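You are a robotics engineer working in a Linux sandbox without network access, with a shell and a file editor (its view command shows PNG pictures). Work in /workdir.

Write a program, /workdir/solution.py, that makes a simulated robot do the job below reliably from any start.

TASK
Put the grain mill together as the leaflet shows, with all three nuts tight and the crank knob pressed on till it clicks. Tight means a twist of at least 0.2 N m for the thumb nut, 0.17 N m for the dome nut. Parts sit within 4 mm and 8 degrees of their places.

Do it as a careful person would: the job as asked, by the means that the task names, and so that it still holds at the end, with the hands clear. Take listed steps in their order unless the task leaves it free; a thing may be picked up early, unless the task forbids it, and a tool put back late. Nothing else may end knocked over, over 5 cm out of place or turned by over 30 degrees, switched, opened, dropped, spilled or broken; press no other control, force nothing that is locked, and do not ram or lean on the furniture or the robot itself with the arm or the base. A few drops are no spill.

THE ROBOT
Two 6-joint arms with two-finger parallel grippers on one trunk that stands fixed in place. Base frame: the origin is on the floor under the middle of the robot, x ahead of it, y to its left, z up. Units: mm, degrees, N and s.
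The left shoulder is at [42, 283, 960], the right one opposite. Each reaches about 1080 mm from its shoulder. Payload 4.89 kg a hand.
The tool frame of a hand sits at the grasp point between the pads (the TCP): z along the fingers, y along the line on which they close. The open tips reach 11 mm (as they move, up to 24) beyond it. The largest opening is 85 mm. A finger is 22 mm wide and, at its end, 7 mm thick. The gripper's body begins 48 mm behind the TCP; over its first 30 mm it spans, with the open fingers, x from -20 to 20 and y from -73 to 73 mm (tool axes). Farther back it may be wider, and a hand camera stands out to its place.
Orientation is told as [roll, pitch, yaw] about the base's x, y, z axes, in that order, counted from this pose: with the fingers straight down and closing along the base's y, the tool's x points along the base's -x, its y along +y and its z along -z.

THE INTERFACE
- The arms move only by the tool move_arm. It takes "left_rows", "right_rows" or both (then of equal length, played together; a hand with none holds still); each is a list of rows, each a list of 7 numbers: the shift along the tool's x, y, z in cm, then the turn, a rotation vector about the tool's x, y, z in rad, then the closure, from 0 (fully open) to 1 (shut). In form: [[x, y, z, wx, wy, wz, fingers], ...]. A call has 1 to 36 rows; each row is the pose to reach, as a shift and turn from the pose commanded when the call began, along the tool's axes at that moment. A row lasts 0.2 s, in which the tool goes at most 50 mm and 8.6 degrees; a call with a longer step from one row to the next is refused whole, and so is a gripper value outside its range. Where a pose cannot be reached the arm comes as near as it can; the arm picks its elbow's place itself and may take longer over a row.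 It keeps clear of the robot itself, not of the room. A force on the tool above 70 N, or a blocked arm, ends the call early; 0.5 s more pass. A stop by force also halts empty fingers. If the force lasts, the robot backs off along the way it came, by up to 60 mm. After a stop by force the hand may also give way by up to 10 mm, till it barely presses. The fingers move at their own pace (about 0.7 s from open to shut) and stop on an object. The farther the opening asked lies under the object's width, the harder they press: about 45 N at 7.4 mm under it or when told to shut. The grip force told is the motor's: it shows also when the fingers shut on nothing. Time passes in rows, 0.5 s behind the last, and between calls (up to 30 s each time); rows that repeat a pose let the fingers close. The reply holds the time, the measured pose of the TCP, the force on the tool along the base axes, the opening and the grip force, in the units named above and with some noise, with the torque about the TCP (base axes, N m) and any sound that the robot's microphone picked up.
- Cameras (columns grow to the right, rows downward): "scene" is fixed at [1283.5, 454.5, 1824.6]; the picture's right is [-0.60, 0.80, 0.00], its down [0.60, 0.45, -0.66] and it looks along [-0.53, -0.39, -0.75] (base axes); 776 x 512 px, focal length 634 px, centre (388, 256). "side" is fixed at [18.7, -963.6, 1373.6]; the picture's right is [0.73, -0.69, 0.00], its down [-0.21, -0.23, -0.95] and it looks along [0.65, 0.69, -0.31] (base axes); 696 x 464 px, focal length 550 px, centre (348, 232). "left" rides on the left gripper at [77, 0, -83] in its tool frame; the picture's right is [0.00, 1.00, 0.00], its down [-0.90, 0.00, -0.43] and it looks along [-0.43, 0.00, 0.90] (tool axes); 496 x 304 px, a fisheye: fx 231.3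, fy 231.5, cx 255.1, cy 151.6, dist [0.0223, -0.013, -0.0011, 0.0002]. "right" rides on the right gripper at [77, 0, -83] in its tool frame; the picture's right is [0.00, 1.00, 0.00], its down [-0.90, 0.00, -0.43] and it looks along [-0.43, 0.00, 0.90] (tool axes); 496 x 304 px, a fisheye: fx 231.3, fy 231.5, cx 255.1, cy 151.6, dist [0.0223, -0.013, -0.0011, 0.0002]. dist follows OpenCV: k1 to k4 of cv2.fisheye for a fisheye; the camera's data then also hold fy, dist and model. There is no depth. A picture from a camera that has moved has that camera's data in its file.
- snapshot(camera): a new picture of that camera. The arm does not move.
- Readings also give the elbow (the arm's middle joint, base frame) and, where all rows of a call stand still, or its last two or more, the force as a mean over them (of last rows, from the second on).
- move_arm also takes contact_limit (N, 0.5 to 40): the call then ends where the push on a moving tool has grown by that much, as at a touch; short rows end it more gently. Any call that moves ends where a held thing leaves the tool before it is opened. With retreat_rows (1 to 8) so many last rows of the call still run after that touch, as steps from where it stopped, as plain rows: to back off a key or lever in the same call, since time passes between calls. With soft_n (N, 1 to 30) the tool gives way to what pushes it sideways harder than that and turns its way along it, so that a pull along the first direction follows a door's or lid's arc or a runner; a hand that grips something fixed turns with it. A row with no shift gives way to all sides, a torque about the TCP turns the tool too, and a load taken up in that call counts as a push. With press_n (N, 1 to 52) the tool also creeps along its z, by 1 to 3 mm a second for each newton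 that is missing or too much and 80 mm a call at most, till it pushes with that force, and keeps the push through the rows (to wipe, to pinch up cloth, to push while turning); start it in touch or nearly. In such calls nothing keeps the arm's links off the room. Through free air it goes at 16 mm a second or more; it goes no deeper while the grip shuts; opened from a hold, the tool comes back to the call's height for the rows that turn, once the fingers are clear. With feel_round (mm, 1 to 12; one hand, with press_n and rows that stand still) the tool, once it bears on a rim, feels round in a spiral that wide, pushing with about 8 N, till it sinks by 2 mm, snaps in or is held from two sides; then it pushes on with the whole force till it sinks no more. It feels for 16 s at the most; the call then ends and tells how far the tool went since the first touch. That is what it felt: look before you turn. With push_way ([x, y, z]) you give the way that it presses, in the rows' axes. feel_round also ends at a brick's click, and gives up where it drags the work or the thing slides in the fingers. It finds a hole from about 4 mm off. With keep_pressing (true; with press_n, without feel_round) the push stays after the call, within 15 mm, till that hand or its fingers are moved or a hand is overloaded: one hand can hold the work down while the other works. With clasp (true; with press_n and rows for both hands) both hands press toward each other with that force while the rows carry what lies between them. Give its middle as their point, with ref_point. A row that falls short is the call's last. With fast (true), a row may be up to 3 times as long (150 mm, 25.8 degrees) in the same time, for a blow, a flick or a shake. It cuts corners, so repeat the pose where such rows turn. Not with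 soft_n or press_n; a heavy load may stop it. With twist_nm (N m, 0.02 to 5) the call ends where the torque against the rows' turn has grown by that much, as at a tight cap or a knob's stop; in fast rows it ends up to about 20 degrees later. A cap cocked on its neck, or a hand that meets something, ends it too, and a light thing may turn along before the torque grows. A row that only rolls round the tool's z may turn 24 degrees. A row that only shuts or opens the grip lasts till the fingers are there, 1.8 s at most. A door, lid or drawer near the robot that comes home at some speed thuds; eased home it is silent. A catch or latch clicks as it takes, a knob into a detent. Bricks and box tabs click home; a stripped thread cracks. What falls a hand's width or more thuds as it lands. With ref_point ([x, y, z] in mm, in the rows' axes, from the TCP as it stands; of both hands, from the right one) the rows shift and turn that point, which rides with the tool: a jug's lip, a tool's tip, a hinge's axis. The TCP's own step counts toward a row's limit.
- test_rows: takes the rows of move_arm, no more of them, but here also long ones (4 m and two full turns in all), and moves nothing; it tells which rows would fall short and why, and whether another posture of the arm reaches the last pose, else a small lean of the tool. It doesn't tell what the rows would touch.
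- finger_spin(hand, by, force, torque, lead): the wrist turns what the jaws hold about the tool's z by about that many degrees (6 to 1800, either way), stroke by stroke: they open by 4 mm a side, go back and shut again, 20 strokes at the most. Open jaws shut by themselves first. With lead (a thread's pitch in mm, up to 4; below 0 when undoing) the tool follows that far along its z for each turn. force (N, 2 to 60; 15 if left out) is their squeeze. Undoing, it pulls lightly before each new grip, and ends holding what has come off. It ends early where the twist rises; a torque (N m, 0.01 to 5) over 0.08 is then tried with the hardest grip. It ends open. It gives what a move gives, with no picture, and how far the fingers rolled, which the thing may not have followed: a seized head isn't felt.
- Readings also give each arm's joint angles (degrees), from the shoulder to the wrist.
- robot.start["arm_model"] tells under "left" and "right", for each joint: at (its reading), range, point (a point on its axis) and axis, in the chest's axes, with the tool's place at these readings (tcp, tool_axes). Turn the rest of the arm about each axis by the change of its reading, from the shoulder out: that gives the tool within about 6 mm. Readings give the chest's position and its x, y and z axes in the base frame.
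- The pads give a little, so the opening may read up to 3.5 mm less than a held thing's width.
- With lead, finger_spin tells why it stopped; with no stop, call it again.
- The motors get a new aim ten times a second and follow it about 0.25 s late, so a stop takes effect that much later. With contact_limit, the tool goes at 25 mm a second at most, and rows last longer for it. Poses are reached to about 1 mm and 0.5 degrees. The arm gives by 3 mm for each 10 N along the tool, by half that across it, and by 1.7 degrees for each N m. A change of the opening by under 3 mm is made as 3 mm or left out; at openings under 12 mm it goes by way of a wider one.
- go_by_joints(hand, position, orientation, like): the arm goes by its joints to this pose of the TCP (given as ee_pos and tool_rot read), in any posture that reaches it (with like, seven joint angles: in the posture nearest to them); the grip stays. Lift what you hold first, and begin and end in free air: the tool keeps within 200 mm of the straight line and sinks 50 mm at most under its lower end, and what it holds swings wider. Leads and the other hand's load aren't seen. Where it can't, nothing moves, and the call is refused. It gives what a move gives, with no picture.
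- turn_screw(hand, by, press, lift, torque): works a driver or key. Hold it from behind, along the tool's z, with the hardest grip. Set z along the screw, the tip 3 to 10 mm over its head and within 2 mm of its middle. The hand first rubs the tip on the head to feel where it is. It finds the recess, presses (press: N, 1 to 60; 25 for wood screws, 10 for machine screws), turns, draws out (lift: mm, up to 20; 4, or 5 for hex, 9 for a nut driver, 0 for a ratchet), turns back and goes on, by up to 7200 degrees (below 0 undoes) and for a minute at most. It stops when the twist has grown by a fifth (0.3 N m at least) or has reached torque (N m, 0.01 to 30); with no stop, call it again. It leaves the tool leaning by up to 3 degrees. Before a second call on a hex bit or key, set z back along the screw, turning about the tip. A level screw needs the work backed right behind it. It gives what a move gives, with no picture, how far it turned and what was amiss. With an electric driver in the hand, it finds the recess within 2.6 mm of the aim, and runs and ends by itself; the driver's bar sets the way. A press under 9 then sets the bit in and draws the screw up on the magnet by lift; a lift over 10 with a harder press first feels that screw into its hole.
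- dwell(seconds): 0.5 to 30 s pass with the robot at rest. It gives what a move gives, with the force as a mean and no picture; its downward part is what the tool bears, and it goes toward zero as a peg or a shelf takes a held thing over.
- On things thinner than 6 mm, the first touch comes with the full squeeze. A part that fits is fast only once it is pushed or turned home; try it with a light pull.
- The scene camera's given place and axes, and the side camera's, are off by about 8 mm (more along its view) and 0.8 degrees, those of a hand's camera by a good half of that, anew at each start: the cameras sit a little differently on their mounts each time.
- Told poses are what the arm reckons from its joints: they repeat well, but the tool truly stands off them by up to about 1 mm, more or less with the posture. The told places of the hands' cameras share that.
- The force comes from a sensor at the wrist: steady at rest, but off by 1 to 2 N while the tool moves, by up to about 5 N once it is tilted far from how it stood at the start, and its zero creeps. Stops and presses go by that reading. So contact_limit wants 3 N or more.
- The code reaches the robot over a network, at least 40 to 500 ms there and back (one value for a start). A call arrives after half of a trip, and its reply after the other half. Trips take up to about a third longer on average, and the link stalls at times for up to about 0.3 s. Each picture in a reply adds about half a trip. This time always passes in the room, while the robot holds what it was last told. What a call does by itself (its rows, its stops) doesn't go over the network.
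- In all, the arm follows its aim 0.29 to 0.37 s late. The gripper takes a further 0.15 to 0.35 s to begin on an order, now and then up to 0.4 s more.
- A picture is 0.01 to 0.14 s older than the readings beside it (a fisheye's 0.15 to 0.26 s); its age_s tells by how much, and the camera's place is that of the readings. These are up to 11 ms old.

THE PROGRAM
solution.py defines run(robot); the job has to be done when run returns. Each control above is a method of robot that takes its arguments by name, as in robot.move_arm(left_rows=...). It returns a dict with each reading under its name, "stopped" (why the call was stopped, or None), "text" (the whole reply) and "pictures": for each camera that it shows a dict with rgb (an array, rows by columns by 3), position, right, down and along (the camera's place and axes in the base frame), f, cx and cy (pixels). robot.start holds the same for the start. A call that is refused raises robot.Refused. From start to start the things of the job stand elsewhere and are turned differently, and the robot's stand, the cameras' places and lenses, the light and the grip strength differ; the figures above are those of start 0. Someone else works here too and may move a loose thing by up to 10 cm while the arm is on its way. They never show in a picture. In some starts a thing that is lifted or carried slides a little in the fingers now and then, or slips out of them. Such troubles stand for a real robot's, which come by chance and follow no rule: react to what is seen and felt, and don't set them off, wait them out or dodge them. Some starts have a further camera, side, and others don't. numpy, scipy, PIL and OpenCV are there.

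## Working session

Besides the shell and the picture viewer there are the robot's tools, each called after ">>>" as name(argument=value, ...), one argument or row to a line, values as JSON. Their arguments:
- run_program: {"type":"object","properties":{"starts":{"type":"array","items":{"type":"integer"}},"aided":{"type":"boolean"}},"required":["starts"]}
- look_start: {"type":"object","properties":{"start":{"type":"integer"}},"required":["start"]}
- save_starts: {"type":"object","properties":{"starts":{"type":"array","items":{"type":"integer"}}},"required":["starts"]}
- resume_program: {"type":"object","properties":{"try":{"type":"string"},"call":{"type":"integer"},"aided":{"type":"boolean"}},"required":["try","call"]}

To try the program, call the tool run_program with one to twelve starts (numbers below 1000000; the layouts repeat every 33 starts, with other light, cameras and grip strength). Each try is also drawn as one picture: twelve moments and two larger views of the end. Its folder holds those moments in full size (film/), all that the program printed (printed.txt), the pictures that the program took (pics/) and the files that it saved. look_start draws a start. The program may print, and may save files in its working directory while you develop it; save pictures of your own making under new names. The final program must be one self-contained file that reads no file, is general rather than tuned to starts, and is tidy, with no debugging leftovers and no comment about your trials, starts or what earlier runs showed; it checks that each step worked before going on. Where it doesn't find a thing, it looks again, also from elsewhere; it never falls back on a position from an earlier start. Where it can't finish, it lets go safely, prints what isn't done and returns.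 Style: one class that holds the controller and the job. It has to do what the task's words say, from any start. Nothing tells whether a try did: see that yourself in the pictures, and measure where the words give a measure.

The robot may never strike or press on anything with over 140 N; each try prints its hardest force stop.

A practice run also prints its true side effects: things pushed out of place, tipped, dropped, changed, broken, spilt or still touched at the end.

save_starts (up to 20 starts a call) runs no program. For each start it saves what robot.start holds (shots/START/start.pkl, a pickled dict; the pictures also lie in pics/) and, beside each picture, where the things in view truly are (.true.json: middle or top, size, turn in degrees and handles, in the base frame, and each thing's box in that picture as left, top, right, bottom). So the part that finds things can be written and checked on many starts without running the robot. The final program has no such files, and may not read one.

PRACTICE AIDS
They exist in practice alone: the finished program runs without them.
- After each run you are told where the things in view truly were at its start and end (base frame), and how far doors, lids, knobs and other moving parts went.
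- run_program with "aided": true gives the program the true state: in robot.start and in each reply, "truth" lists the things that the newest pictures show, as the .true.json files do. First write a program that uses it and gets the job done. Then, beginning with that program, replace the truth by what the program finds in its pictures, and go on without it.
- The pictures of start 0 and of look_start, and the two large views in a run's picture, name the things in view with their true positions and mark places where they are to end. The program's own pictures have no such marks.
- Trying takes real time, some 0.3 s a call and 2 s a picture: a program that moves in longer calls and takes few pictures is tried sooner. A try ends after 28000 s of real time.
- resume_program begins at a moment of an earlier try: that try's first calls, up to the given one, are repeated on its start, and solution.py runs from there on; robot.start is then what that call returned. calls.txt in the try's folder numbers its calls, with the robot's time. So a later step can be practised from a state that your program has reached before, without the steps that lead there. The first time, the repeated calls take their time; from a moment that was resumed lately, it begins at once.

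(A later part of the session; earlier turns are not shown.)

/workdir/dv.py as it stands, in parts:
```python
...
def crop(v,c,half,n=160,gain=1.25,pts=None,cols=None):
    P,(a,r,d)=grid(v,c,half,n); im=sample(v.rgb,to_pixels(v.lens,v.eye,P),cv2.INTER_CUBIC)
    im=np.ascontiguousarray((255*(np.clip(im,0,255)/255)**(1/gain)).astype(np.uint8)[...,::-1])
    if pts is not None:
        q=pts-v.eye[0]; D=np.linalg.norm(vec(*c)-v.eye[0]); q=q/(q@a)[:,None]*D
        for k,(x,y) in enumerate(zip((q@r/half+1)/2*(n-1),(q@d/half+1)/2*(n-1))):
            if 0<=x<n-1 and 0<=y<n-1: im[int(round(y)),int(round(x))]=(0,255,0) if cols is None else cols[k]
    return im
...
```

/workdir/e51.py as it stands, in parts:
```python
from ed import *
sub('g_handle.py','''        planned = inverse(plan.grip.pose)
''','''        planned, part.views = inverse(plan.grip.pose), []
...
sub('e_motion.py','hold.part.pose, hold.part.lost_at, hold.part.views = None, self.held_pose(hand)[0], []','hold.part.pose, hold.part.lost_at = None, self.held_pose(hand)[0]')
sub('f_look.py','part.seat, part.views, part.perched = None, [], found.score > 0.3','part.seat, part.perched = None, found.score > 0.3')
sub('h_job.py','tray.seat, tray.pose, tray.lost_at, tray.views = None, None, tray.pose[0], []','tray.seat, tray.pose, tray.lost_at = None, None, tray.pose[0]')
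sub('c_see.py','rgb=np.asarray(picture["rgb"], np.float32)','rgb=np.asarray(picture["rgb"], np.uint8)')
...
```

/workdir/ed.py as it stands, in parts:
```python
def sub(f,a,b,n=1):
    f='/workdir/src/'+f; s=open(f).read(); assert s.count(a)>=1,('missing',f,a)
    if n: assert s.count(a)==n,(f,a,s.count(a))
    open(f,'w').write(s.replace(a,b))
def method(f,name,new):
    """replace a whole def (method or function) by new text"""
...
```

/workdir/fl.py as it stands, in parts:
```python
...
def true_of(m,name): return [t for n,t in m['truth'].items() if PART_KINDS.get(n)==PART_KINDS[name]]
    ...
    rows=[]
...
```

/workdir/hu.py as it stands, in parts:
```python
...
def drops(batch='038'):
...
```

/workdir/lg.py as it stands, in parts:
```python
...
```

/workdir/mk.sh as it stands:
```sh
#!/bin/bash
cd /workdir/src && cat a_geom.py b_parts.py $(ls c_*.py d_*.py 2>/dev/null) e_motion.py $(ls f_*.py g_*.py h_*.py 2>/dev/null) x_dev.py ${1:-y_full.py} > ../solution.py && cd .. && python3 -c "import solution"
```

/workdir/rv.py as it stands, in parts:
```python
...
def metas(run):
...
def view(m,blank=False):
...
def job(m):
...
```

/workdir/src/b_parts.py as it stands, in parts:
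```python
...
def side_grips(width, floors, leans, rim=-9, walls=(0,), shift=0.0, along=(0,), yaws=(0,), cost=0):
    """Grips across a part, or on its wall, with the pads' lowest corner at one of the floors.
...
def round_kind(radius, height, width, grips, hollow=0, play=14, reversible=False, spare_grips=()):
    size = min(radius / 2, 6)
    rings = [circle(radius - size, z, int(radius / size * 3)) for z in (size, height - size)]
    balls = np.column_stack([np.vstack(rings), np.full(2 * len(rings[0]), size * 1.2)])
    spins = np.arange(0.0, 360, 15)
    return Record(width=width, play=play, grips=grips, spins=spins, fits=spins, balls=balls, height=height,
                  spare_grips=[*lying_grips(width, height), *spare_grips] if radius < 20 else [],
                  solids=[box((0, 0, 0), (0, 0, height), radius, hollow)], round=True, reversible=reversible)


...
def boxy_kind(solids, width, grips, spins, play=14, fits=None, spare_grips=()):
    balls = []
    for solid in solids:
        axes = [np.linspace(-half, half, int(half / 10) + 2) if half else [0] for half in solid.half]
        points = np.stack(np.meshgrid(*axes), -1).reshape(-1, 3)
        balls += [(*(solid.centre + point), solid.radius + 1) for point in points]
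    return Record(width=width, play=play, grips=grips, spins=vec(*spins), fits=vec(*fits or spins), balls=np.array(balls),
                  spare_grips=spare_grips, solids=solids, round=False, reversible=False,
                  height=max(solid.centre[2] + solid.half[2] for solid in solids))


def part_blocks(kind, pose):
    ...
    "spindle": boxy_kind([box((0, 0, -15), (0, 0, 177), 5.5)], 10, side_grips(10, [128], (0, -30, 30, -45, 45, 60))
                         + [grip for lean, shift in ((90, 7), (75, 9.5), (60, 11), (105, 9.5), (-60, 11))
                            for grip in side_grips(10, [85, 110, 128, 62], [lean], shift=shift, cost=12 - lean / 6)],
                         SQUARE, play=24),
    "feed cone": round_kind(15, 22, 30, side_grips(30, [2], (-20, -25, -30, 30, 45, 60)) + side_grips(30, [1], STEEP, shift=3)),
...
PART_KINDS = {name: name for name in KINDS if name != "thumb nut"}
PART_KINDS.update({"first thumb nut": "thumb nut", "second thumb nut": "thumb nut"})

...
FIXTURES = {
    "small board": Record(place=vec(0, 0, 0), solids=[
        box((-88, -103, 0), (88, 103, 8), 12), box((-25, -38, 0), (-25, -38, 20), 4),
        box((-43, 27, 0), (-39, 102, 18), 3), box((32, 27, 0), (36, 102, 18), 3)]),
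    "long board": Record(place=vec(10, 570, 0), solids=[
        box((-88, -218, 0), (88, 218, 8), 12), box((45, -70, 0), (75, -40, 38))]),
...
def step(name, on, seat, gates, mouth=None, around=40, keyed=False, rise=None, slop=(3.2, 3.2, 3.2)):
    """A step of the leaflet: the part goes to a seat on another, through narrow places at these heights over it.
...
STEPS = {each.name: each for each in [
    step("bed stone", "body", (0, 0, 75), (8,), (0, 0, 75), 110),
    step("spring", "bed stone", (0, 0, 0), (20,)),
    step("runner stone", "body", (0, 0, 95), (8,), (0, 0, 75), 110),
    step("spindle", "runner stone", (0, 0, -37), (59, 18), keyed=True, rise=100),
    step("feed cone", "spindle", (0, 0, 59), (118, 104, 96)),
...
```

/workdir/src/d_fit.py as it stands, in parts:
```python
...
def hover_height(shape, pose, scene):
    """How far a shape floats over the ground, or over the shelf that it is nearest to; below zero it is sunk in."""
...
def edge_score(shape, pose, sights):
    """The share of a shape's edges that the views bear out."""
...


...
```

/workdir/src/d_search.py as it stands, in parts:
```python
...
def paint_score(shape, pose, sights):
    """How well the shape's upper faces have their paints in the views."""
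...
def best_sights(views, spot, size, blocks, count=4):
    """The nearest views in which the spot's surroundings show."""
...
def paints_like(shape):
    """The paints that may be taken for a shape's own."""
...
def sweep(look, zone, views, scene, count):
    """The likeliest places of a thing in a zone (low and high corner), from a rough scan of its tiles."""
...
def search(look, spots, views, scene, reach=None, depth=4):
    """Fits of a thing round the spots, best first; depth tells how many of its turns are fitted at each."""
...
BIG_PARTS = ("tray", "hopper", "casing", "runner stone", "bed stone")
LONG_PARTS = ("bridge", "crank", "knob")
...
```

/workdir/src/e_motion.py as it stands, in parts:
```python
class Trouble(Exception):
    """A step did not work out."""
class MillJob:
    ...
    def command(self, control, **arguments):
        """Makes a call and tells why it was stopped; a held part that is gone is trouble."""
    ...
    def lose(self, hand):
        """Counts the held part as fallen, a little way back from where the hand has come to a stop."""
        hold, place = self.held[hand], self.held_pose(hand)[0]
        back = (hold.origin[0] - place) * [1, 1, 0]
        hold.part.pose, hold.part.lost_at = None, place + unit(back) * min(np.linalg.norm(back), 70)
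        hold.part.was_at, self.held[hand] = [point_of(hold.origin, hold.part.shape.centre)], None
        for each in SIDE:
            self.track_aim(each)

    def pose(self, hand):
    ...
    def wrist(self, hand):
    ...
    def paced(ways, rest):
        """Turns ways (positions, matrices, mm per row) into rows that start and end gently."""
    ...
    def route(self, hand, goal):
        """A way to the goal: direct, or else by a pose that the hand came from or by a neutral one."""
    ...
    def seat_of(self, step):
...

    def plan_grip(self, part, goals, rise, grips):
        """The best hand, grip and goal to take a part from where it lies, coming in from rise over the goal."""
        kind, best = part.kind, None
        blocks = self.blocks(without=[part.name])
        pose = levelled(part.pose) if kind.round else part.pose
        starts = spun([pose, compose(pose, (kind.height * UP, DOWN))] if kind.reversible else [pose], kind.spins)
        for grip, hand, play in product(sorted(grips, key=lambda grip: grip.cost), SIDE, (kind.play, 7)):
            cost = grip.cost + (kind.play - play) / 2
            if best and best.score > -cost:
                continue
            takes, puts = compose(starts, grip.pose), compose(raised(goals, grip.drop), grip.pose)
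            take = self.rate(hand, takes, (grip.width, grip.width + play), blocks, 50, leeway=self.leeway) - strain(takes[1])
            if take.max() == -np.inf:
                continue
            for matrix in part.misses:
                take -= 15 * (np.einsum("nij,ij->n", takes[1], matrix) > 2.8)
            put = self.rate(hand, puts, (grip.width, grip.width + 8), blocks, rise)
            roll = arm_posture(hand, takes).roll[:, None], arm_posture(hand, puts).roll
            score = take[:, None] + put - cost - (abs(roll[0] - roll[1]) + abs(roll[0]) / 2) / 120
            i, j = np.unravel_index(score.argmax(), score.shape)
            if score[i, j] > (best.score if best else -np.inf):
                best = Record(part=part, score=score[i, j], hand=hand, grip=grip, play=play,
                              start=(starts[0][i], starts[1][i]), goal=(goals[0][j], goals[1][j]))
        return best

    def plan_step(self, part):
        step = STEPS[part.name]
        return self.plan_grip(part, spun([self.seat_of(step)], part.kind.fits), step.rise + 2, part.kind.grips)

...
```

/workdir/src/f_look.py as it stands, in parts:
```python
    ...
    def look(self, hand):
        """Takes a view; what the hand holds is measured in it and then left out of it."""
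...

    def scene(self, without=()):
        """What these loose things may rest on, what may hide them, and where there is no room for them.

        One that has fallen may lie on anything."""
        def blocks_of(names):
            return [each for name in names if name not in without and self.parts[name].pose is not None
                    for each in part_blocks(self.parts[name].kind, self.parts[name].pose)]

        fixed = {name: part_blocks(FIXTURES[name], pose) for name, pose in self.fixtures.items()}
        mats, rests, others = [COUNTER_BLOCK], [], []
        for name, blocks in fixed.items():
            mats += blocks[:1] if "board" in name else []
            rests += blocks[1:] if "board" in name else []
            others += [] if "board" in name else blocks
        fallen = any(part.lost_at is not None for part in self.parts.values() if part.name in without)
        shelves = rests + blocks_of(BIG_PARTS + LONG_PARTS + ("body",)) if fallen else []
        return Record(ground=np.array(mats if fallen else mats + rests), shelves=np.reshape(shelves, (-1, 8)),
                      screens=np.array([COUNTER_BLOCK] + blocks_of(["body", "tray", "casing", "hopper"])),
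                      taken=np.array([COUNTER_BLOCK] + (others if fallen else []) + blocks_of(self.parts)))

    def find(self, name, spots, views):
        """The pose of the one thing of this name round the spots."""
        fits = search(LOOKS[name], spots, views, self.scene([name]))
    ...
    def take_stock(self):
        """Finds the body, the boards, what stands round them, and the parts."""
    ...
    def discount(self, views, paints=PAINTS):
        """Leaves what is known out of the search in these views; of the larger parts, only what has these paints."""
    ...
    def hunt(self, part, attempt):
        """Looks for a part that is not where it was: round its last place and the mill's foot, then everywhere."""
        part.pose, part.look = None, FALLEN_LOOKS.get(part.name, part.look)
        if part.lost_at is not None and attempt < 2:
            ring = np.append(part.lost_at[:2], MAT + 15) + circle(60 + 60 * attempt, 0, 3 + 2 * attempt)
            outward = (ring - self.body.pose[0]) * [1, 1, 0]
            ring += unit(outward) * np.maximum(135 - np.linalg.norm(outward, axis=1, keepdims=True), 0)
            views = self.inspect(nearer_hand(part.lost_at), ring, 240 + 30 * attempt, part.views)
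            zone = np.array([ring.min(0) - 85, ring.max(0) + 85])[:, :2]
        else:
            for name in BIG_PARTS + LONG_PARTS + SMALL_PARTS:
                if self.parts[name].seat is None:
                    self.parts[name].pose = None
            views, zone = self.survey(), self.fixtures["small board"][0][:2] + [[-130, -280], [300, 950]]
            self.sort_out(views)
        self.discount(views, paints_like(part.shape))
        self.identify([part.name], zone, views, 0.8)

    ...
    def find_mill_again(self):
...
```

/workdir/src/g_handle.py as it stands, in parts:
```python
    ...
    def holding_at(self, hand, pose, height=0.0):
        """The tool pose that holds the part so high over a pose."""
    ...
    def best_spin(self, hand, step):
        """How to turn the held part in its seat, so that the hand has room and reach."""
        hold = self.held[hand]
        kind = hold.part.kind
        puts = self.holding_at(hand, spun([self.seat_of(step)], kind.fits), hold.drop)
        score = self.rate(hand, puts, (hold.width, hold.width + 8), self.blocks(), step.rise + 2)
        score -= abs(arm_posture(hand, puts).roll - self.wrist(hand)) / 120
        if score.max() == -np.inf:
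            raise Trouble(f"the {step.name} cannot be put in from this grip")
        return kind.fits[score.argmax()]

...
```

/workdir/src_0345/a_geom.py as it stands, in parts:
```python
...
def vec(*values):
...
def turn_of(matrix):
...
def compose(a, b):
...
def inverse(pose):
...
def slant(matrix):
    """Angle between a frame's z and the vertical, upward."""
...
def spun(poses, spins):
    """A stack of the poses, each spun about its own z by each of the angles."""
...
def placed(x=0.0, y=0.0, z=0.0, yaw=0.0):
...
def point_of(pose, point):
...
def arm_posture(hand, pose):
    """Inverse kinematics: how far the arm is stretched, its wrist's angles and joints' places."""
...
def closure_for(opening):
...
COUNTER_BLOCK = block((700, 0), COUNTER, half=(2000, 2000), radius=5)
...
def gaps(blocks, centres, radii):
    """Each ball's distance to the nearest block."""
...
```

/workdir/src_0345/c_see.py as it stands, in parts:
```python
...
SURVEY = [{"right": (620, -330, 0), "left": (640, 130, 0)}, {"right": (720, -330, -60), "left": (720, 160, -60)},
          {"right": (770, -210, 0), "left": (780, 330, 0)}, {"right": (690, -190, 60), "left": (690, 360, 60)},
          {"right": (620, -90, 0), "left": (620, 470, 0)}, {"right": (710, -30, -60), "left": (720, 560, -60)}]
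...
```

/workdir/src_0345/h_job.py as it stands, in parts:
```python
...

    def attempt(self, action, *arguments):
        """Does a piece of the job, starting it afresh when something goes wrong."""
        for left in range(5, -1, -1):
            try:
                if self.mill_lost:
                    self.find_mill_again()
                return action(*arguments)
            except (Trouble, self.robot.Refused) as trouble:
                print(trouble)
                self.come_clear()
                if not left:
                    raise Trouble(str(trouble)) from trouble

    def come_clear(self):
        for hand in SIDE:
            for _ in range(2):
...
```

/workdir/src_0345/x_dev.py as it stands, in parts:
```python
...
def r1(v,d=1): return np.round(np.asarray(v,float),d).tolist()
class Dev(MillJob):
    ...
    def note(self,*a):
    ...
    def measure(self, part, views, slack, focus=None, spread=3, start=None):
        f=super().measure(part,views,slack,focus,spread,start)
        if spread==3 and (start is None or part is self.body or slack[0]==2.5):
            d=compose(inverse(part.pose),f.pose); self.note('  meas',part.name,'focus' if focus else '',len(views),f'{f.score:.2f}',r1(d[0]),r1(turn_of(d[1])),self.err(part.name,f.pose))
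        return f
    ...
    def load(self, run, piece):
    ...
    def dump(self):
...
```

```bash
cd /workdir; export OMP_NUM_THREADS=1; cat > e1.py <<'E'
from ed import *
sub('b_parts.py','''((90, 7), (75, 9.5), (60, 11), (105, 9.5), (-60, 11))
                            for grip in side_grips(10, [85, 110, 128, 62], [lean], shift=shift, cost=12 - lean / 6)],
                         SQUARE, play=24),''','''((90, 7), (75, 9.5), (60, 11)) for sign in (-1, 1)
                            for grip in side_grips(10, [85, 110, 128, 62], [sign * lean], shift=shift, cost=18 - lean / 4)],
                         SQUARE, play=24, fits=range(0, 360, 15)),''')
sub('b_parts.py','fits=spins, balls=balls,','fits=spins, misfits=0, balls=balls,')
sub('b_parts.py','''    return Record(width=width, play=play, grips=grips, spins=vec(*spins), fits=vec(*fits or spins), balls=np.array(balls),
                  spare_grips=spare_grips, solids=solids, round=False, reversible=False,''','''    fits = vec(*fits or spins)
    return Record(width=width, play=play, grips=grips, spins=vec(*spins), fits=fits, misfits=25 * (fits % 90 > 0),
                  balls=np.array(balls), spare_grips=spare_grips, solids=solids, round=False, reversible=False,''')
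sub('e_motion.py','def plan_grip(self, part, goals, rise, grips):','def plan_grip(self, part, goals, rise, grips, misfits=0):')
sub('e_motion.py','(grip.width, grip.width + 8), blocks, rise)\n','(grip.width, grip.width + 8), blocks, rise) - misfits\n')
sub('e_motion.py','''        step = STEPS[part.name]
        return self.plan_grip(part, spun([self.seat_of(step)], part.kind.fits), step.rise + 2, part.kind.grips)''',
'''        step, kind = STEPS[part.name], part.kind
        return self.plan_grip(part, spun([self.seat_of(step)], kind.fits), step.rise + 2, kind.grips, kind.misfits)''')
sub('g_handle.py','score -= abs(arm_posture(hand, puts).roll - self.wrist(hand)) / 120','score -= kind.misfits + abs(arm_posture(hand, puts).roll - self.wrist(hand)) / 120')
E
python e1.py && ./mk.sh; python pt.py spindle 90 30 > h0.txt & (python pt.py hopper 83 14 ; python pt.py first_thumb_nut 180 6; python pt.py feed_cone 180 4) > h1.txt; wait; cat h0.txt h1.txt | cut -c10-; python - <<'E'
import pickle,glob
s=pickle.load(open(sorted(glob.glob('/workdir/shots/*/start.pkl'))[0],'rb')); print([j['range'] for j in s['arm_model']['left']['joints']] if 'joints' in s['arm_model']['left'] else s['arm_model']['left'])
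E
```

```text
172 [795.0, 229.0, 930.0] [1.0, -0.3, 0.0] NONE 0s
172 [646.0, 293.0, 930.0] [-0.9, 0.5, 0.0] step left -17.8 play 24 take 0 put 90 at [-21.0, 0.0, 139.0] goal tilt 0 0s
145 [813.0, 206.0, 929.0] [0.0, -1.0, 0.0] step left -24.5 play 24 take 30 put 60 at [-23.0, 0.0, 132.0] goal tilt 0 0s
145 [785.0, 381.0, 978.0] [-0.3, 0.9, 0.0] step left -22.4 play 24 take 30 put 60 at [23.0, 0.0, 107.0] goal tilt 0 0s
189 [706.0, 307.0, 980.0] [-0.1, 1.0, 0.0] step left -10.3 play 24 take 15 put 75 at [-23.0, 0.0, 102.0] goal tilt 0 0s
160 [905.0, 298.0, 931.0] [1.0, -0.1, 0.0] NONE 0s
189 [761.0, 300.0, 930.0] [0.5, 0.8, 0.0] NONE 0s
162 [824.0, 198.0, 930.0] [0.2, -1.0, 0.0] step left -12.3 play 24 take 0 put 90 at [-21.0, 0.0, 121.0] goal tilt 0 0s
177 [610.0, 230.0, 929.0] [-1.0, 0.3, 0.0] step right -16.5 play 24 take 0 put 90 at [-21.0, 0.0, 121.0] goal tilt 0 0s
172 [652.0, 205.0, 970.0] [-0.8, -0.6, 0.0] step left -16.6 play 24 take 15 put 75 at [-23.0, 0.0, 102.0] goal tilt 0 0s
177 [711.0, 110.0, 929.0] [0.0, -1.0, 0.0] step left -13.5 play 24 take 15 put 75 at [-23.0, 0.0, 102.0] goal tilt 0 0s
172 [739.0, 185.0, 930.0] [0.2, -1.0, 0.0] NONE 0s
172 [775.0, 186.0, 930.0] [0.6, -0.8, 0.0] NONE 0s
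145 [797.0, 400.0, 983.0] [-0.2, 1.0, 0.0] step left -19.1 play 24 take 30 put 60 at [-23.0, 0.0, 150.0] goal tilt 0 0s
169 [737.0, 308.0, 980.0] [-0.2, 1.0, 0.0] step left -11.0 play 24 take 15 put 75 at [-23.0, 0.0, 102.0] goal tilt 0 0s
185 [808.0, 307.0, 926.0] [1.0, -0.2, 0.0] NONE 0s
185 [616.0, 274.0, 929.0] [-0.8, -0.5, 0.0] step left -22.5 play 24 take 30 put 60 at [-23.0, 0.0, 150.0] goal tilt 0 0s
169 [791.0, 146.0, 930.0] [0.5, -0.9, 0.0] step left -28.7 play 7 take 15 put 75 at [-23.0, 0.0, 102.0] goal tilt 0 0s
177 [734.0, 303.0, 979.0] [0.2, 1.0, 0.0] step left -10.6 play 24 take 15 put 75 at [-23.0, 0.0, 102.0] goal tilt 0 0s
177 [758.0, 286.0, 979.0] [0.5, 0.9, 0.0] NONE 0s
177 [645.0, 254.0, 929.0] [-0.8, 0.6, 0.0] step left -14.3 play 24 take 15 put 75 at [-23.0, 0.0, 102.0] goal tilt 0 0s
160 [894.0, 368.0, 931.0] [0.8, 0.6, 0.0] NONE 0s
172 [632.0, 294.0, 930.0] [-0.9, 0.4, 0.0] step left -17.4 play 24 take 15 put 75 at [-23.0, 0.0, 102.0] goal tilt 0 0s
174 [712.0, 289.0, 981.0] [-0.5, 0.8, 0.0] step left -5.7 play 24 take 45 put 45 at [-10.0, 0.0, 153.0] goal tilt 0 0s
145 [807.0, 403.0, 985.0] [-0.0, 1.0, 0.0] step left -12.6 play 24 take 30 put 60 at [12.0, 0.0, 150.0] goal tilt 0 0s
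162 [787.0, 182.0, 969.0] [-0.3, -0.9, 0.0] step left -16.0 play 24 take 0 put 90 at [-21.0, 0.0, 121.0] goal tilt 0 0s
172 [631.0, 279.0, 930.0] [-1.0, 0.3, 0.0] step left -20.1 play 24 take 15 put 75 at [-23.0, 0.0, 102.0] goal tilt 0 0s
174 [729.0, 246.0, 931.0] [-0.7, 0.8, 0.0] step left -18.5 play 24 take 15 put 75 at [-23.0, 0.0, 145.0] goal tilt 0 0s
145 [793.0, 392.0, 979.0] [-0.2, 1.0, 0.0] step left -20.2 play 24 take 30 put 60 at [-23.0, 0.0, 107.0] goal tilt 0 0s
160 [915.0, 291.0, 929.0] [1.0, -0.2, 0.0] NONE 0s
0.0 {'step': 21, 'none': 9}
172 [676.0, 481.0, 976.0] [0.9, -0.3, 0.1] step left -5.8 play 12 take 38 put 45 at [-10.0, -53.0, 70.0] goal tilt 0 0s
172 [681.0, 515.0, 976.0] [-0.4, 0.9, 0.1] step left -4.3 play 12 take 38 put 45 at [-10.0, 53.0, 70.0] goal tilt 0 0s
162 [747.0, 511.0, 976.0] [-0.9, -0.3, 0.1] step left -4.6 play 12 take 53 put 30 at [7.0, 53.0, 71.0] goal tilt 0 0s
169 [721.0, 483.0, 976.0] [-1.0, -0.2, 0.1] step left -4.9 play 12 take 53 put 30 at [7.0, -53.0, 71.0] goal tilt 0 0s
162 [722.0, 510.0, 976.0] [0.3, 1.0, 0.1] step left -4.3 play 12 take 38 put 45 at [-10.0, 53.0, 70.0] goal tilt 0 0s
145 [857.0, 409.0, 975.0] [-1.0, 0.1, 0.1] step left -4.6 play 12 take 53 put 30 at [7.0, -53.0, 71.0] goal tilt 0 0s
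162 [726.0, 491.0, 976.0] [-0.2, -1.0, 0.1] step left -4.6 play 12 take 38 put 45 at [10.0, 53.0, 70.0] goal tilt 0 0s
177 [605.0, 578.0, 967.0] [1.0, -0.2, 0.1] step left -4.4 play 12 take 38 put 45 at [-10.0, -53.0, 70.0] goal tilt 0 0s
160 [705.0, 682.0, 967.0] [-0.7, -0.7, 0.1] step left -4.4 play 12 take 53 put 30 at [7.0, 53.0, 71.0] goal tilt 0 0s
177 [587.0, 408.0, 975.0] [1.0, 0.2, 0.1] step left -4.6 play 12 take 38 put 45 at [-10.0, -53.0, 70.0] goal tilt 0 0s
189 [709.0, 430.0, 976.0] [0.9, 0.4, 0.1] NONE 0s
172 [676.0, 502.0, 976.0] [-0.4, -0.9, 0.1] step left -4.6 play 12 take 53 put 30 at [7.0, 53.0, 71.0] goal tilt 0 0s
185 [671.0, 601.0, 975.0] [0.3, -0.9, 0.1] step left -4.4 play 12 take 38 put 45 at [-10.0, -53.0, 70.0] goal tilt 0 0s
185 [696.0, 573.0, 975.0] [-0.1, 1.0, 0.1] step left -4.4 play 12 take 38 put 45 at [-10.0, 53.0, 70.0] goal tilt 0 0s
.0 {'none': 1, 'step': 13}
172 [747.0, -292.0, 930.0] [0.0, -0.0, -1.0] move right -17.2 play 14 take 45 put 45 at [-13.0, 0.0, -10.0] goal tilt 90 2s
172 [752.0, -258.0, 930.0] [-0.0, 0.0, -1.0] move right -18.3 play 14 take 45 put 45 at [-13.0, 0.0, -10.0] goal tilt 90 2s
169 [592.0, -342.0, 930.0] [-0.0, -0.0, -1.0] move right -13.4 play 14 take 30 put 60 at [10.0, 0.0, -13.0] goal tilt 90 2s
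160 [645.0, -188.0, 931.0] [-0.0, 0.0, -1.0] move left -10.8 play 14 take 45 put 45 at [13.0, 0.0, -10.0] goal tilt 90 2s
145 [720.0, -357.0, 922.0] [-0.0, 0.0, -1.0] move right -16.6 play 14 take 45 put 45 at [13.0, 0.0, -10.0] goal tilt 90 2s
177 [538.0, -199.0, 929.0] [0.0, -0.0, -1.0] move right -10.0 play 14 take 45 put 45 at [13.0, 0.0, -10.0] goal tilt 90 2s
mb nut 180.0 {'move': 6}
172 [734.0, -401.0, 926.0] [0.0, -0.0, -1.0] NONE 1s
172 [739.0, -367.0, 934.0] [-0.0, 0.0, -1.0] move right -16.3 play 14 take 45 put 45 at [-10.0, 0.0, -3.0] goal tilt 90 1s
169 [742.0, -347.0, 933.0] [-0.0, -0.0, -1.0] move right -21.0 play 14 take 45 put 45 at [-10.0, 0.0, -3.0] goal tilt 90 1s
160 [858.0, -219.0, 935.0] [-0.0, 0.0, -1.0] move right -11.6 play 14 take 45 put 45 at [10.0, 0.0, -3.0] goal tilt 90 1s
 180.0 {'none': 1, 'move': 3}
{'at': [7.62, -1.66, 0.0, 83.68, 82.03, 90.02, 7.66], 'range': [[-170.0, 170.0], [-95.0, 112.0], [0.0, 0.0], [2.0, 164.0], [-66.0, 273.0], [-170.0, 170.0], [-175.0, 175.0]], 'point': [[60.0, 420.0, 0.0], [41.7, 283.2, 0.0], [41.7, 283.2, 0.0], [46.9, 414.7, 424.8], [431.7, 363.2, 479.2], [414.8, 237.3, 479.2], [514.0, 224.1, 379.2]], 'axis': [[0.0, 0.0, -1.0], [0.1327, 0.9912, 0.0], [0.0, 0.0, 0.0], [0.1327, 0.9912, 0.0], [-0.1327, -0.9912, 0.0], [0.9912, -0.1327, 0.0002], [-0.0002, -0.0003, 1.0]], 'slides': [False, False, False, False, False, False, False], 'tcp': [514.0, 224.1, 237.2], 'tool_axes': [[-1.0, -0.0006, -0.0002], [-0.0006, 1.0, 0.0003], [0.0002, 0.0003, -1.0]]}
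```

```bash
cd /workdir; python lg.py 038_start227 467 586 | grep -v "^#[0-9]* t[0-9]* *[lr] {" | cut -c1-130 | head -44; echo; python lg.py 038_start223 211 304 | cut -c1-130 | head -40
```

```text
#467 t1072 DROP spring row 3 from [730.0,-293.0,922.0] lost at [668.0,-98.0,1130.0] 
#467 t1072 !!!! CLEAR NoneType: None 
#474 t1086 HUNT spring 0 err [34.7,197.5,-6.4] tilt 21/90 yaw 2/90 
#478 t1100 confirm spring False 2 0.05 err [34.7,197.5,-6.4] tilt 21/90 yaw 2/90 
#488 t1117 HUNT spring 1 err [167.8,467.3,-4.5] tilt 46/90 yaw 11/90 
#493 t1142 confirm spring False 2 0.10 err [167.8,467.3,-4.5] tilt 46/90 yaw 11/90 
#520 t1200 HUNT spring 2 err [224.8,741.9,-9.9] tilt 0/90 yaw -0/90 
#530 t1259 confirm spring True 2 0.31 err [233.1,746.2,-9.6] tilt 177/90 yaw -99/90 
#530 t1259 plan plan_step NONE 
#535 t1272 confirm spring True 2 0.31 err [233.0,746.3,-9.0] tilt 176/90 yaw -33/90 
#535 t1272 plan plan_step NONE 
#544 t1296 confirm spring True 2 0.31 err [233.2,746.1,-9.3] tilt 176/90 yaw -8/90 
#544 t1296 plan plan_step NONE 
#554 t1326 confirm spring True 2 0.31 err [233.2,746.0,-9.3] tilt 176/90 yaw -27/90 
#554 t1326 plan plan_step NONE 
#564 t1356 confirm spring True 2 0.28 err [239.0,747.7,-9.4] tilt 178/90 yaw -83/90 
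#564 t1356 plan plan_step NONE 
#574 t1386 confirm spring True 2 0.29 err [233.1,746.2,-9.2] tilt 175/90 yaw -6/90 
#574 t1386 plan plan_step NONE 
#584 t1415 confirm spring True 2 0.33 err [233.0,746.0,-9.2] tilt 176/90 yaw -15/90 
#584 t1415 plan plan_step NONE 
#584 t1415 !!!! CLEAR  there is no room to grip the spring 
#585 t1420 RESULT spring FAIL 117 there is no room to grip the spring [([728.0,-319.0,935.0],90)] 

#211 t570 DROP knob row 0 from [805.0,-213.0,934.0] lost at [770.0,-178.0,1019.0] 
#211 t570 !!!! CLEAR NoneType: None 
#218 t586 HUNT knob 0 
#222 t595 confirm knob True 2 0.42 
#222 t595 plan plan_step NONE 
#226 t607 confirm knob True 2 0.46 
#226 t607 plan plan_move NONE 
#230 t620 confirm feed cone True 2 0.52 err [0.5,1.2,-0.4] tilt 0/0 yaw 0/-91 
#232 t624 plan plan_move right -8.2 cost 2.0 play 14 tilt 30 drop 0 err [0.5,1.2,0.2] tilt 0/0 yaw -0/-91 
#233 t628 r {c8} [255.7,112.1,36.2] F [-1.6,-0.5,0.4] Mz 0.09 op 43.7 0.0 q 2 
#237 t644 r {c5} [-374.3,-24.4,8.5] F [-2.2,-0.2,1.7] Mz -0.03 op 30.0 29.7 q -1 STOP 25 (right) 
#242 t655 confirm knob True 2 0.51 
#242 t655 plan plan_step NONE 
#246 t664 confirm bushing True 2 0.58 err [-0.3,0.7,0.1] tilt 0/0 yaw -0/128 
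#248 t670 plan plan_move right -0.3 cost 0.0 play 14 tilt 1 drop 1.5 err [-0.0,0.7,0.6] tilt 1/0 yaw -0/128 
#249 t674 r {c8} [217.8,72.0,41.3] F [0.1,-0.5,0.4] Mz 0.02 op 35.5 0.0 q -58 
#253 t686 r {c5} [232.7,52.8,8.3] F [-0.2,-0.1,1.1] Mz 0.01 op 23.7 29.7 q -57 STOP 25 (right) 
#258 t697 confirm knob True 2 0.42 
#258 t697 plan plan_step NONE 
#262 t706 confirm bushing True 2 0.55 err [-0.3,0.5,0.6] tilt 1/0 yaw 1/127 
#264 t712 plan plan_move right -0.1 cost 0.0 play 14 tilt 1 drop 1.5 err [-0.2,0.8,0.7] tilt 1/0 yaw 1/127 
#265 t715 r {c8} [233.0,52.4,41.2] F [-0.4,-0.3,0.5] Mz 0.01 op 36.6 0.1 q 14 
#269 t728 r {c5} [406.3,-20.3,0.7] F [-0.3,-0.1,1.2] Mz -0.01 op 23.7 30.0 q 16 STOP 24 (right) 
#274 t738 confirm knob True 2 0.46 
#274 t738 plan plan_step NONE 
#278 t751 confirm knob True 2 0.40 
#278 t751 plan plan_step NONE 
#282 t762 confirm knob True 2 0.47 
#284 t769 plan plan_move right -20.0 cost 3.0 play 7 tilt 17 drop 0 
#285 t773 r {c8} [218.7,153.7,34.7] F [-0.9,-0.4,0.9] Mz 0.04 op 54.4 0.0 q -13 STOP 10 (right) 
#285 t773 !!!! CLEAR  the grip on the knob missed 
#290 t787 confirm knob True 2 0.41 
#290 t787 plan plan_step NONE 
#294 t797 confirm knob True 2 0.44 
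#294 t797 plan plan_step NONE 
#298 t810 confirm knob True 2 0.41 
#301 t822 plan plan_move right -27.1 cost 3.0 play 14 tilt 18 drop 0 
#302 t826 r {c8} [217.9,154.7,34.5] F [-0.5,-0.6,1.4] Mz 0.03 op 61.4 0.0 q 169 STOP 10 (right) 
#302 t826 !!!! CLEAR  the grip on the knob missed 
#303 t832 RESULT knob FAIL 91 the grip on the knob missed [] 
```

```bash
cd /workdir; export OMP_NUM_THREADS=1; cat > t1.py <<'E'
from hu import *
rows=[]
for run,name,a,b,lost,(h,o) in drops():
    if (run[-3:],name) in [('210','spring'),('227','spring'),('207','first thumb nut'),('204','second thumb nut')]:
        M=metas(run); ms=[m for c,m in M.items() if a<c<=b]; vs=[view(m) for m in ms]; t=max([t for m in ms for t in true_of(m,name)],key=lambda t:t['tilt']); c=vec(*t['centre'])
        j=job(ms[0]); part=j.parts[name]; part.pose=None; part.lost_at=lost; look=part.look; sc=j.scene([name]); j.discount(vs,paints_like(part.shape))
        print(run,name,r1(lost,0),t['centre'],t['tilt'],'taken',gaps(sc.taken,c,0),'sights',len(best_sights(vs,c,min(look.shape.size,120),sc.screens)),len(best_sights(vs,c,39,sc.screens)))
        print('  sweep',[r1(s,0) for s in sweep(look,np.array([lost-145,lost+145])[:,:2],vs,sc,8)])
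        fs=search(look,[c],vs,sc)
        for f in fs[:2]: print('   ',f'{f.score:.2f}',r1(f.centre-c),round(slant(f.pose[1])),f'edge {edge_score(look.shape,f.pose,f.sights):.2f} paint {paint_score(look.shape,f.pose,f.sights):.2f} hover {hover_height(look.shape,f.pose,sc):.1f}')
        ims=[crop(v,c,45,250) for v in vs]
        rows.append(np.hstack((ims+[ims[0]*0]*3)[:3]))
cv2.imwrite('v_f.png',np.vstack([np.hstack(rows[k:k+2]) for k in (0,2)]))
E
python t1.py
```

```text
038_start204 second thumb nut [737.0, -304.0, 1115.0] [740.0, -389.0, 934.0] 43 taken 0.0 sights 3 3
  sweep [[685.0, -258.0, 950.0], [616.0, -350.0, 932.0], [616.0, -328.0, 932.0], [616.0, -306.0, 932.0], [616.0, -421.0, 932.0], [783.0, -227.0, 929.0], [616.0, -229.0, 932.0], [763.0, -427.0, 929.0]]
    0.20 [0.1, 0.3, -4.9] 0 edge 0.35 paint 0.44 hover -1.6
    0.19 [-0.3, -1.8, -5.0] 19 edge 0.42 paint 0.47 hover -3.6
038_start207 first thumb nut [666.0, -256.0, 1116.0] [688.0, -179.0, 928.0] 90 taken 13.0 sights 3 3
  sweep [[717.0, -189.0, 956.0], [715.0, -181.0, 929.0], [566.0, -355.0, 932.0], [566.0, -125.0, 932.0], [658.0, -240.0, 932.0], [562.0, -365.0, 932.0], [689.0, -183.0, 929.0], [560.0, -288.0, 932.0]]
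    0.22 [2.0, -4.6, 7.2] 140 edge 0.36 paint 0.52 hover 0.5
    0.22 [-0.0, -5.1, -0.3] 15 edge 0.37 paint 0.51 hover -0.9
038_start210 spring [700.0, -285.0, 1060.0] [705.0, -353.0, 935.0] 90 taken 11.082102 sights 3 3
  sweep [[799.0, -285.0, 965.0], [628.0, -217.0, 952.0], [702.0, -426.0, 933.0], [672.0, -287.0, 941.0], [747.0, -187.0, 933.0], [702.0, -247.0, 929.0], [789.0, -394.0, 933.0], [738.0, -180.0, 929.0]]
    0.22 [-0.3, -1.2, -1.6] 93 edge 0.42 paint 0.38 hover -0.3
    0.21 [0.1, -1.5, -2.2] 92 edge 0.41 paint 0.38 hover -0.7
038_start227 spring [689.0, -165.0, 1130.0] [728.0, -319.0, 935.0] 90 taken 6.8908787 sights 1 1
  sweep [[760.0, -127.0, 933.0], [635.0, -185.0, 933.0], [611.0, -189.0, 933.0], [665.0, -308.0, 985.0], [762.0, -118.0, 931.0], [752.0, -118.0, 931.0], [641.0, -215.0, 957.0], [739.0, -280.0, 933.0]]
    0.27 [1.4, 0.3, 2.6] 39 edge 0.61 paint 0.27 hover 0.3
    0.27 [1.3, 0.4, 2.5] 39 edge 0.61 paint 0.27 hover 0.2
```

View /workdir/v_f.png

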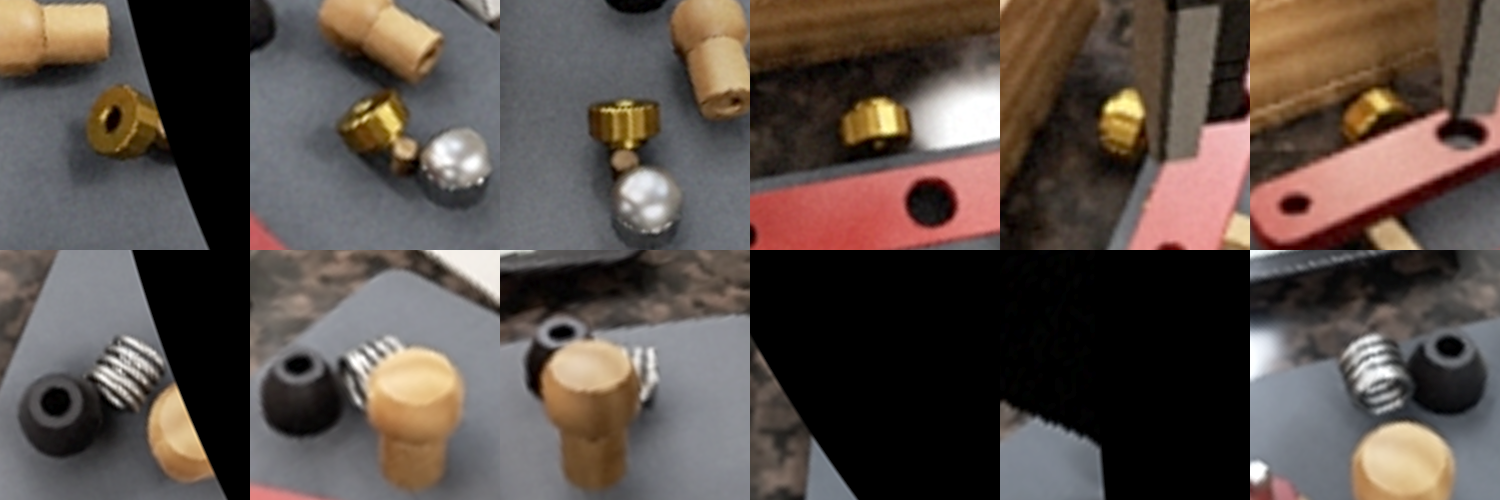

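```bash
cd /workdir; export OMP_NUM_THREADS=1; cat > e1.py <<'E'
from ed import *
method('f_look.py','scene','''
    def scene(self, without=()):
        """What these loose things may rest on, what may hide them, and where there is no room for them.

        One that has fallen may lie on anything."""
        def blocks_of(names):
            return [each for name in names if name not in without and self.parts[name].pose is not None
                    for each in part_blocks(self.parts[name].kind, self.parts[name].pose)]

        mats, rests, others = [COUNTER_BLOCK], [], []
        for name, pose in self.fixtures.items():
            blocks = part_blocks(FIXTURES[name], pose)
            if "board" in name:
                mats, rests = mats + blocks[:1], rests + blocks[1:]
            else:
                others += blocks
        known = [COUNTER_BLOCK] + blocks_of(self.parts)
        if any(part.lost_at is not None for part in self.parts.values() if part.name in without):
            return Record(ground=mats, shelves=np.reshape(rests + blocks_of(("body", *BIG_PARTS, *LONG_PARTS)), (-1, 8)),
                          screens=known, taken=known + others)
        return Record(ground=mats + rests, shelves=np.empty((0, 8)), screens=known, taken=known)
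''')
sub('e_motion.py','min(np.linalg.norm(back), 70)','min(0.7 * np.linalg.norm(back), 110)')
sub('f_look.py','0, 3 + 2 * attempt)','0, 4 + 2 * attempt)')
method('h_job.py','attempt','''
    def attempt(self, action, *arguments):
        """Does a piece of the job, starting it afresh when something goes wrong."""
        deadline = self.state["time_s"] + 900
        for left in range(5, -1, -1):
            try:
                if self.mill_lost:
                    self.find_mill_again()
                return action(*arguments)
            except (Trouble, self.robot.Refused) as trouble:
                print(trouble)
                self.come_clear()
                if not left or self.state["time_s"] > deadline:
                    raise Trouble(str(trouble)) from trouble
''')
E
python e1.py; cat > src/y_force.py <<'E'
class Force(Dev):
    todo={}
    def aim_at_seat(s,hand,step):
        if not s.todo.get(step.name): return super().aim_at_seat(hand,step)
        s.todo[step.name]-=1; hold=s.held[hand]; part=hold.part
        over=s.holding_at(hand,compose(s.seat_of(step),placed(yaw=s.best_spin(hand,step))),step.rise)
        P,Mx=s.paced({hand:s.route(hand,over)},0)[hand]
        shift,matrix=compose(inverse(s.aim[hand]),(P[:10],Mx[:10])); k=int(s.rng.integers(*s.rows))
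        f=[1.0]*k+[closure_for(hold.width+5)]*3+[1.0]*9
        n=min(k+4,len(shift)); rows=np.column_stack([shift/10,np.radians(turn_of(matrix)),f[:len(shift)]])[:n]
        s.held[hand]=None; s.command('move_arm',**{hand+'_rows':rows.tolist()}); s.held[hand]=hold; s.lose(hand)
        s.note('DROP',part.name,'row',k,'from',r1(hold.origin[0],0),'lost at',r1(part.lost_at,0)); raise Trouble('forced drop')
    def save(s):
        keep={k:s.__dict__.pop(k) for k in('rng','todo','until') if k in s.__dict__}; super().save(); s.__dict__.update(keep)
def run(robot):
    j=Force(robot); j.rng=np.random.default_rng(int(abs(robot.start['left_ee_pos'][0]*1000+robot.start['right_ee_pos'][1]*77)))
    j.until=8; j.rows=1,4; j.todo={'spindle':1,'spring':1}
    try: j.run()
    finally: j.dump()
E
./mk.sh && (python hu.py 0 2 > h0.txt & python hu.py 1 2 > h1.txt; wait); cat h0.txt h1.txt | sort -k2,2 > h.txt; grep -c "new good" h.txt; grep -v "new good" h.txt | grep -v knob | cut -c1-120; cat mall.sh; grep -n "ground\|scene" mock.py | head
```

```text
94
start229 dome nut 197 | old WRONG | new WRONG [41.7, 78.5, 926.1] tilt 100/0 0.26 ax [0.0, -1.0, -0.2] | [([659.0, -214.
start207 first thumb nut 120 | old good | new WRONG [39.4, -58.6, 8.6] tilt 49/90 0.22 ax [0.8, -0.0, 0.7] | [([625.0, -
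start223 first thumb nut 521 | old WRONG | new WRONG [106.4, 97.4, 5.1] tilt 68/0 0.27 ax [0.9, -0.0, 0.4] | [([630.0, -
start204 hopper 116 | old WRONG | new - | [([762.0, 362.0, 975.0], 83)] 3s
start207 hopper 416 | old good | new - | [([757.0, 370.0, 972.0], 42)] 4s
start218 runner stone 182 | old - | new - | [([500.0, 279.0, 11.0], 0)] 2s
start204 second thumb nut 286 | old WRONG | new WRONG [22.7, -37.3, 4.4] tilt 102/43 0.27 ax [-0.1, 1.0, -0.2] | [([740.
start204 spindle 44 | old WRONG | new WRONG [40.1, 74.1, -24.8] tilt 75/91 0.23 ax [-0.5, -0.8, 0.3] | [([782.0, 61.0, 9
start213 spindle 57 | old WRONG | new WRONG [96.2, 8.7, -22.3] tilt 114/90 0.19 ax [0.3, 0.9, -0.4] | [([692.0, 239.0, 9
start210 spring 473 | old WRONG | new WRONG [-77.4, 136.0, 17.8] tilt 0/90 0.17 ax [-0.0, 0.0, 1.0] | [([705.0, -353.0, 
start227 spring 467 | old WRONG | new WRONG [34.7, 197.5, -6.4] tilt 21/90 0.36 ax [-0.2, -0.3, 0.9] | [([728.0, -319.0,
export OMP_NUM_THREADS=1; rm -f /tmp/fail_*; (python3 mock.py 'range(33,66,2)' > o0.txt 2>&1 &  python3 mock.py 'range(34,66,2)' > o1.txt 2>&1; wait); cat o0.txt o1.txt | sort -n
```

```bash
cd /workdir; export OMP_NUM_THREADS=1; cat > sv.py <<'E'
"""survey regression on the recorded first views: sv.py k n"""
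from rv import *
runs=sorted(os.path.basename(d) for p in('037','038') for d in glob.glob(f'runs/{p}_*') if os.path.exists(d+'/metas.pkl'))
for r in runs[int(sys.argv[1])::int(sys.argv[2])]:
    ms=[m for m in metas(r).values() if m['piece']==0]; j=job(ms[0]); j.fixtures={}; n=2*len(SURVEY)
    first=[view(m) for m in ms[:n]]; rest=[view(m) for m in ms[n:]]; j.survey=lambda:first; j.inspect=lambda *a,**k:rest
    t0=time.process_time(); j.take_stock(); T={}
    for m in ms[::-1]: T.update(m['truth'])
    bad=[]
    for name,p in j.parts.items():
        ts=[t for k,t in T.items() if PART_KINDS.get(k)==PART_KINDS[name]]
        if p.pose is None: bad.append(name+' missing')
        elif ts and name!='body':
            e=min(np.linalg.norm(point_of(p.pose,p.shape.centre)-t['centre']) for t in ts)
            if e>7: bad.append(f'{name} {e:.0f}')
    old=[l.split('stock ')[1].split(' False')[0] for l in open(f'runs/{r}/log.txt') if ' stock ' in l and 'False' in l]
    print(r,bad,'old missing',old,f'{time.process_time()-t0:.0f}s',flush=True)
E
(python sv.py 0 2 > h0.txt 2>&1 & python sv.py 1 2 > h1.txt 2>&1; wait); cat h0.txt h1.txt
```

```text
037_start145 [] old missing [] 48s
037_start162 [] old missing [] 56s
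037_start172 [] old missing [] 47s
037_start177 [] old missing [] 52s
037_start189 [] old missing [] 44s
038_start201 ['spring missing'] old missing ['spring'] 60s
038_start207 [] old missing [] 38s
038_start213 ['spring 44'] old missing [] 49s
038_start223 [] old missing [] 34s
038_start229 [] old missing [] 42s
037_start160 [] old missing [] 55s
037_start169 [] old missing [] 48s
037_start174 [] old missing [] 46s
037_start185 [] old missing [] 57s
038_start198 [] old missing [] 45s
038_start204 [] old missing [] 52s
038_start210 [] old missing [] 42s
038_start218 [] old missing [] 35s
038_start227 [] old missing [] 36s
```

```bash
cd /workdir; sed -i "s/j.todo={'spindle':1,'spring':1}/j.todo={'spindle':1}/" src/y_force.py; ./mk.sh y_force.py; python -c "import solution"
```

```text
(no output)
```

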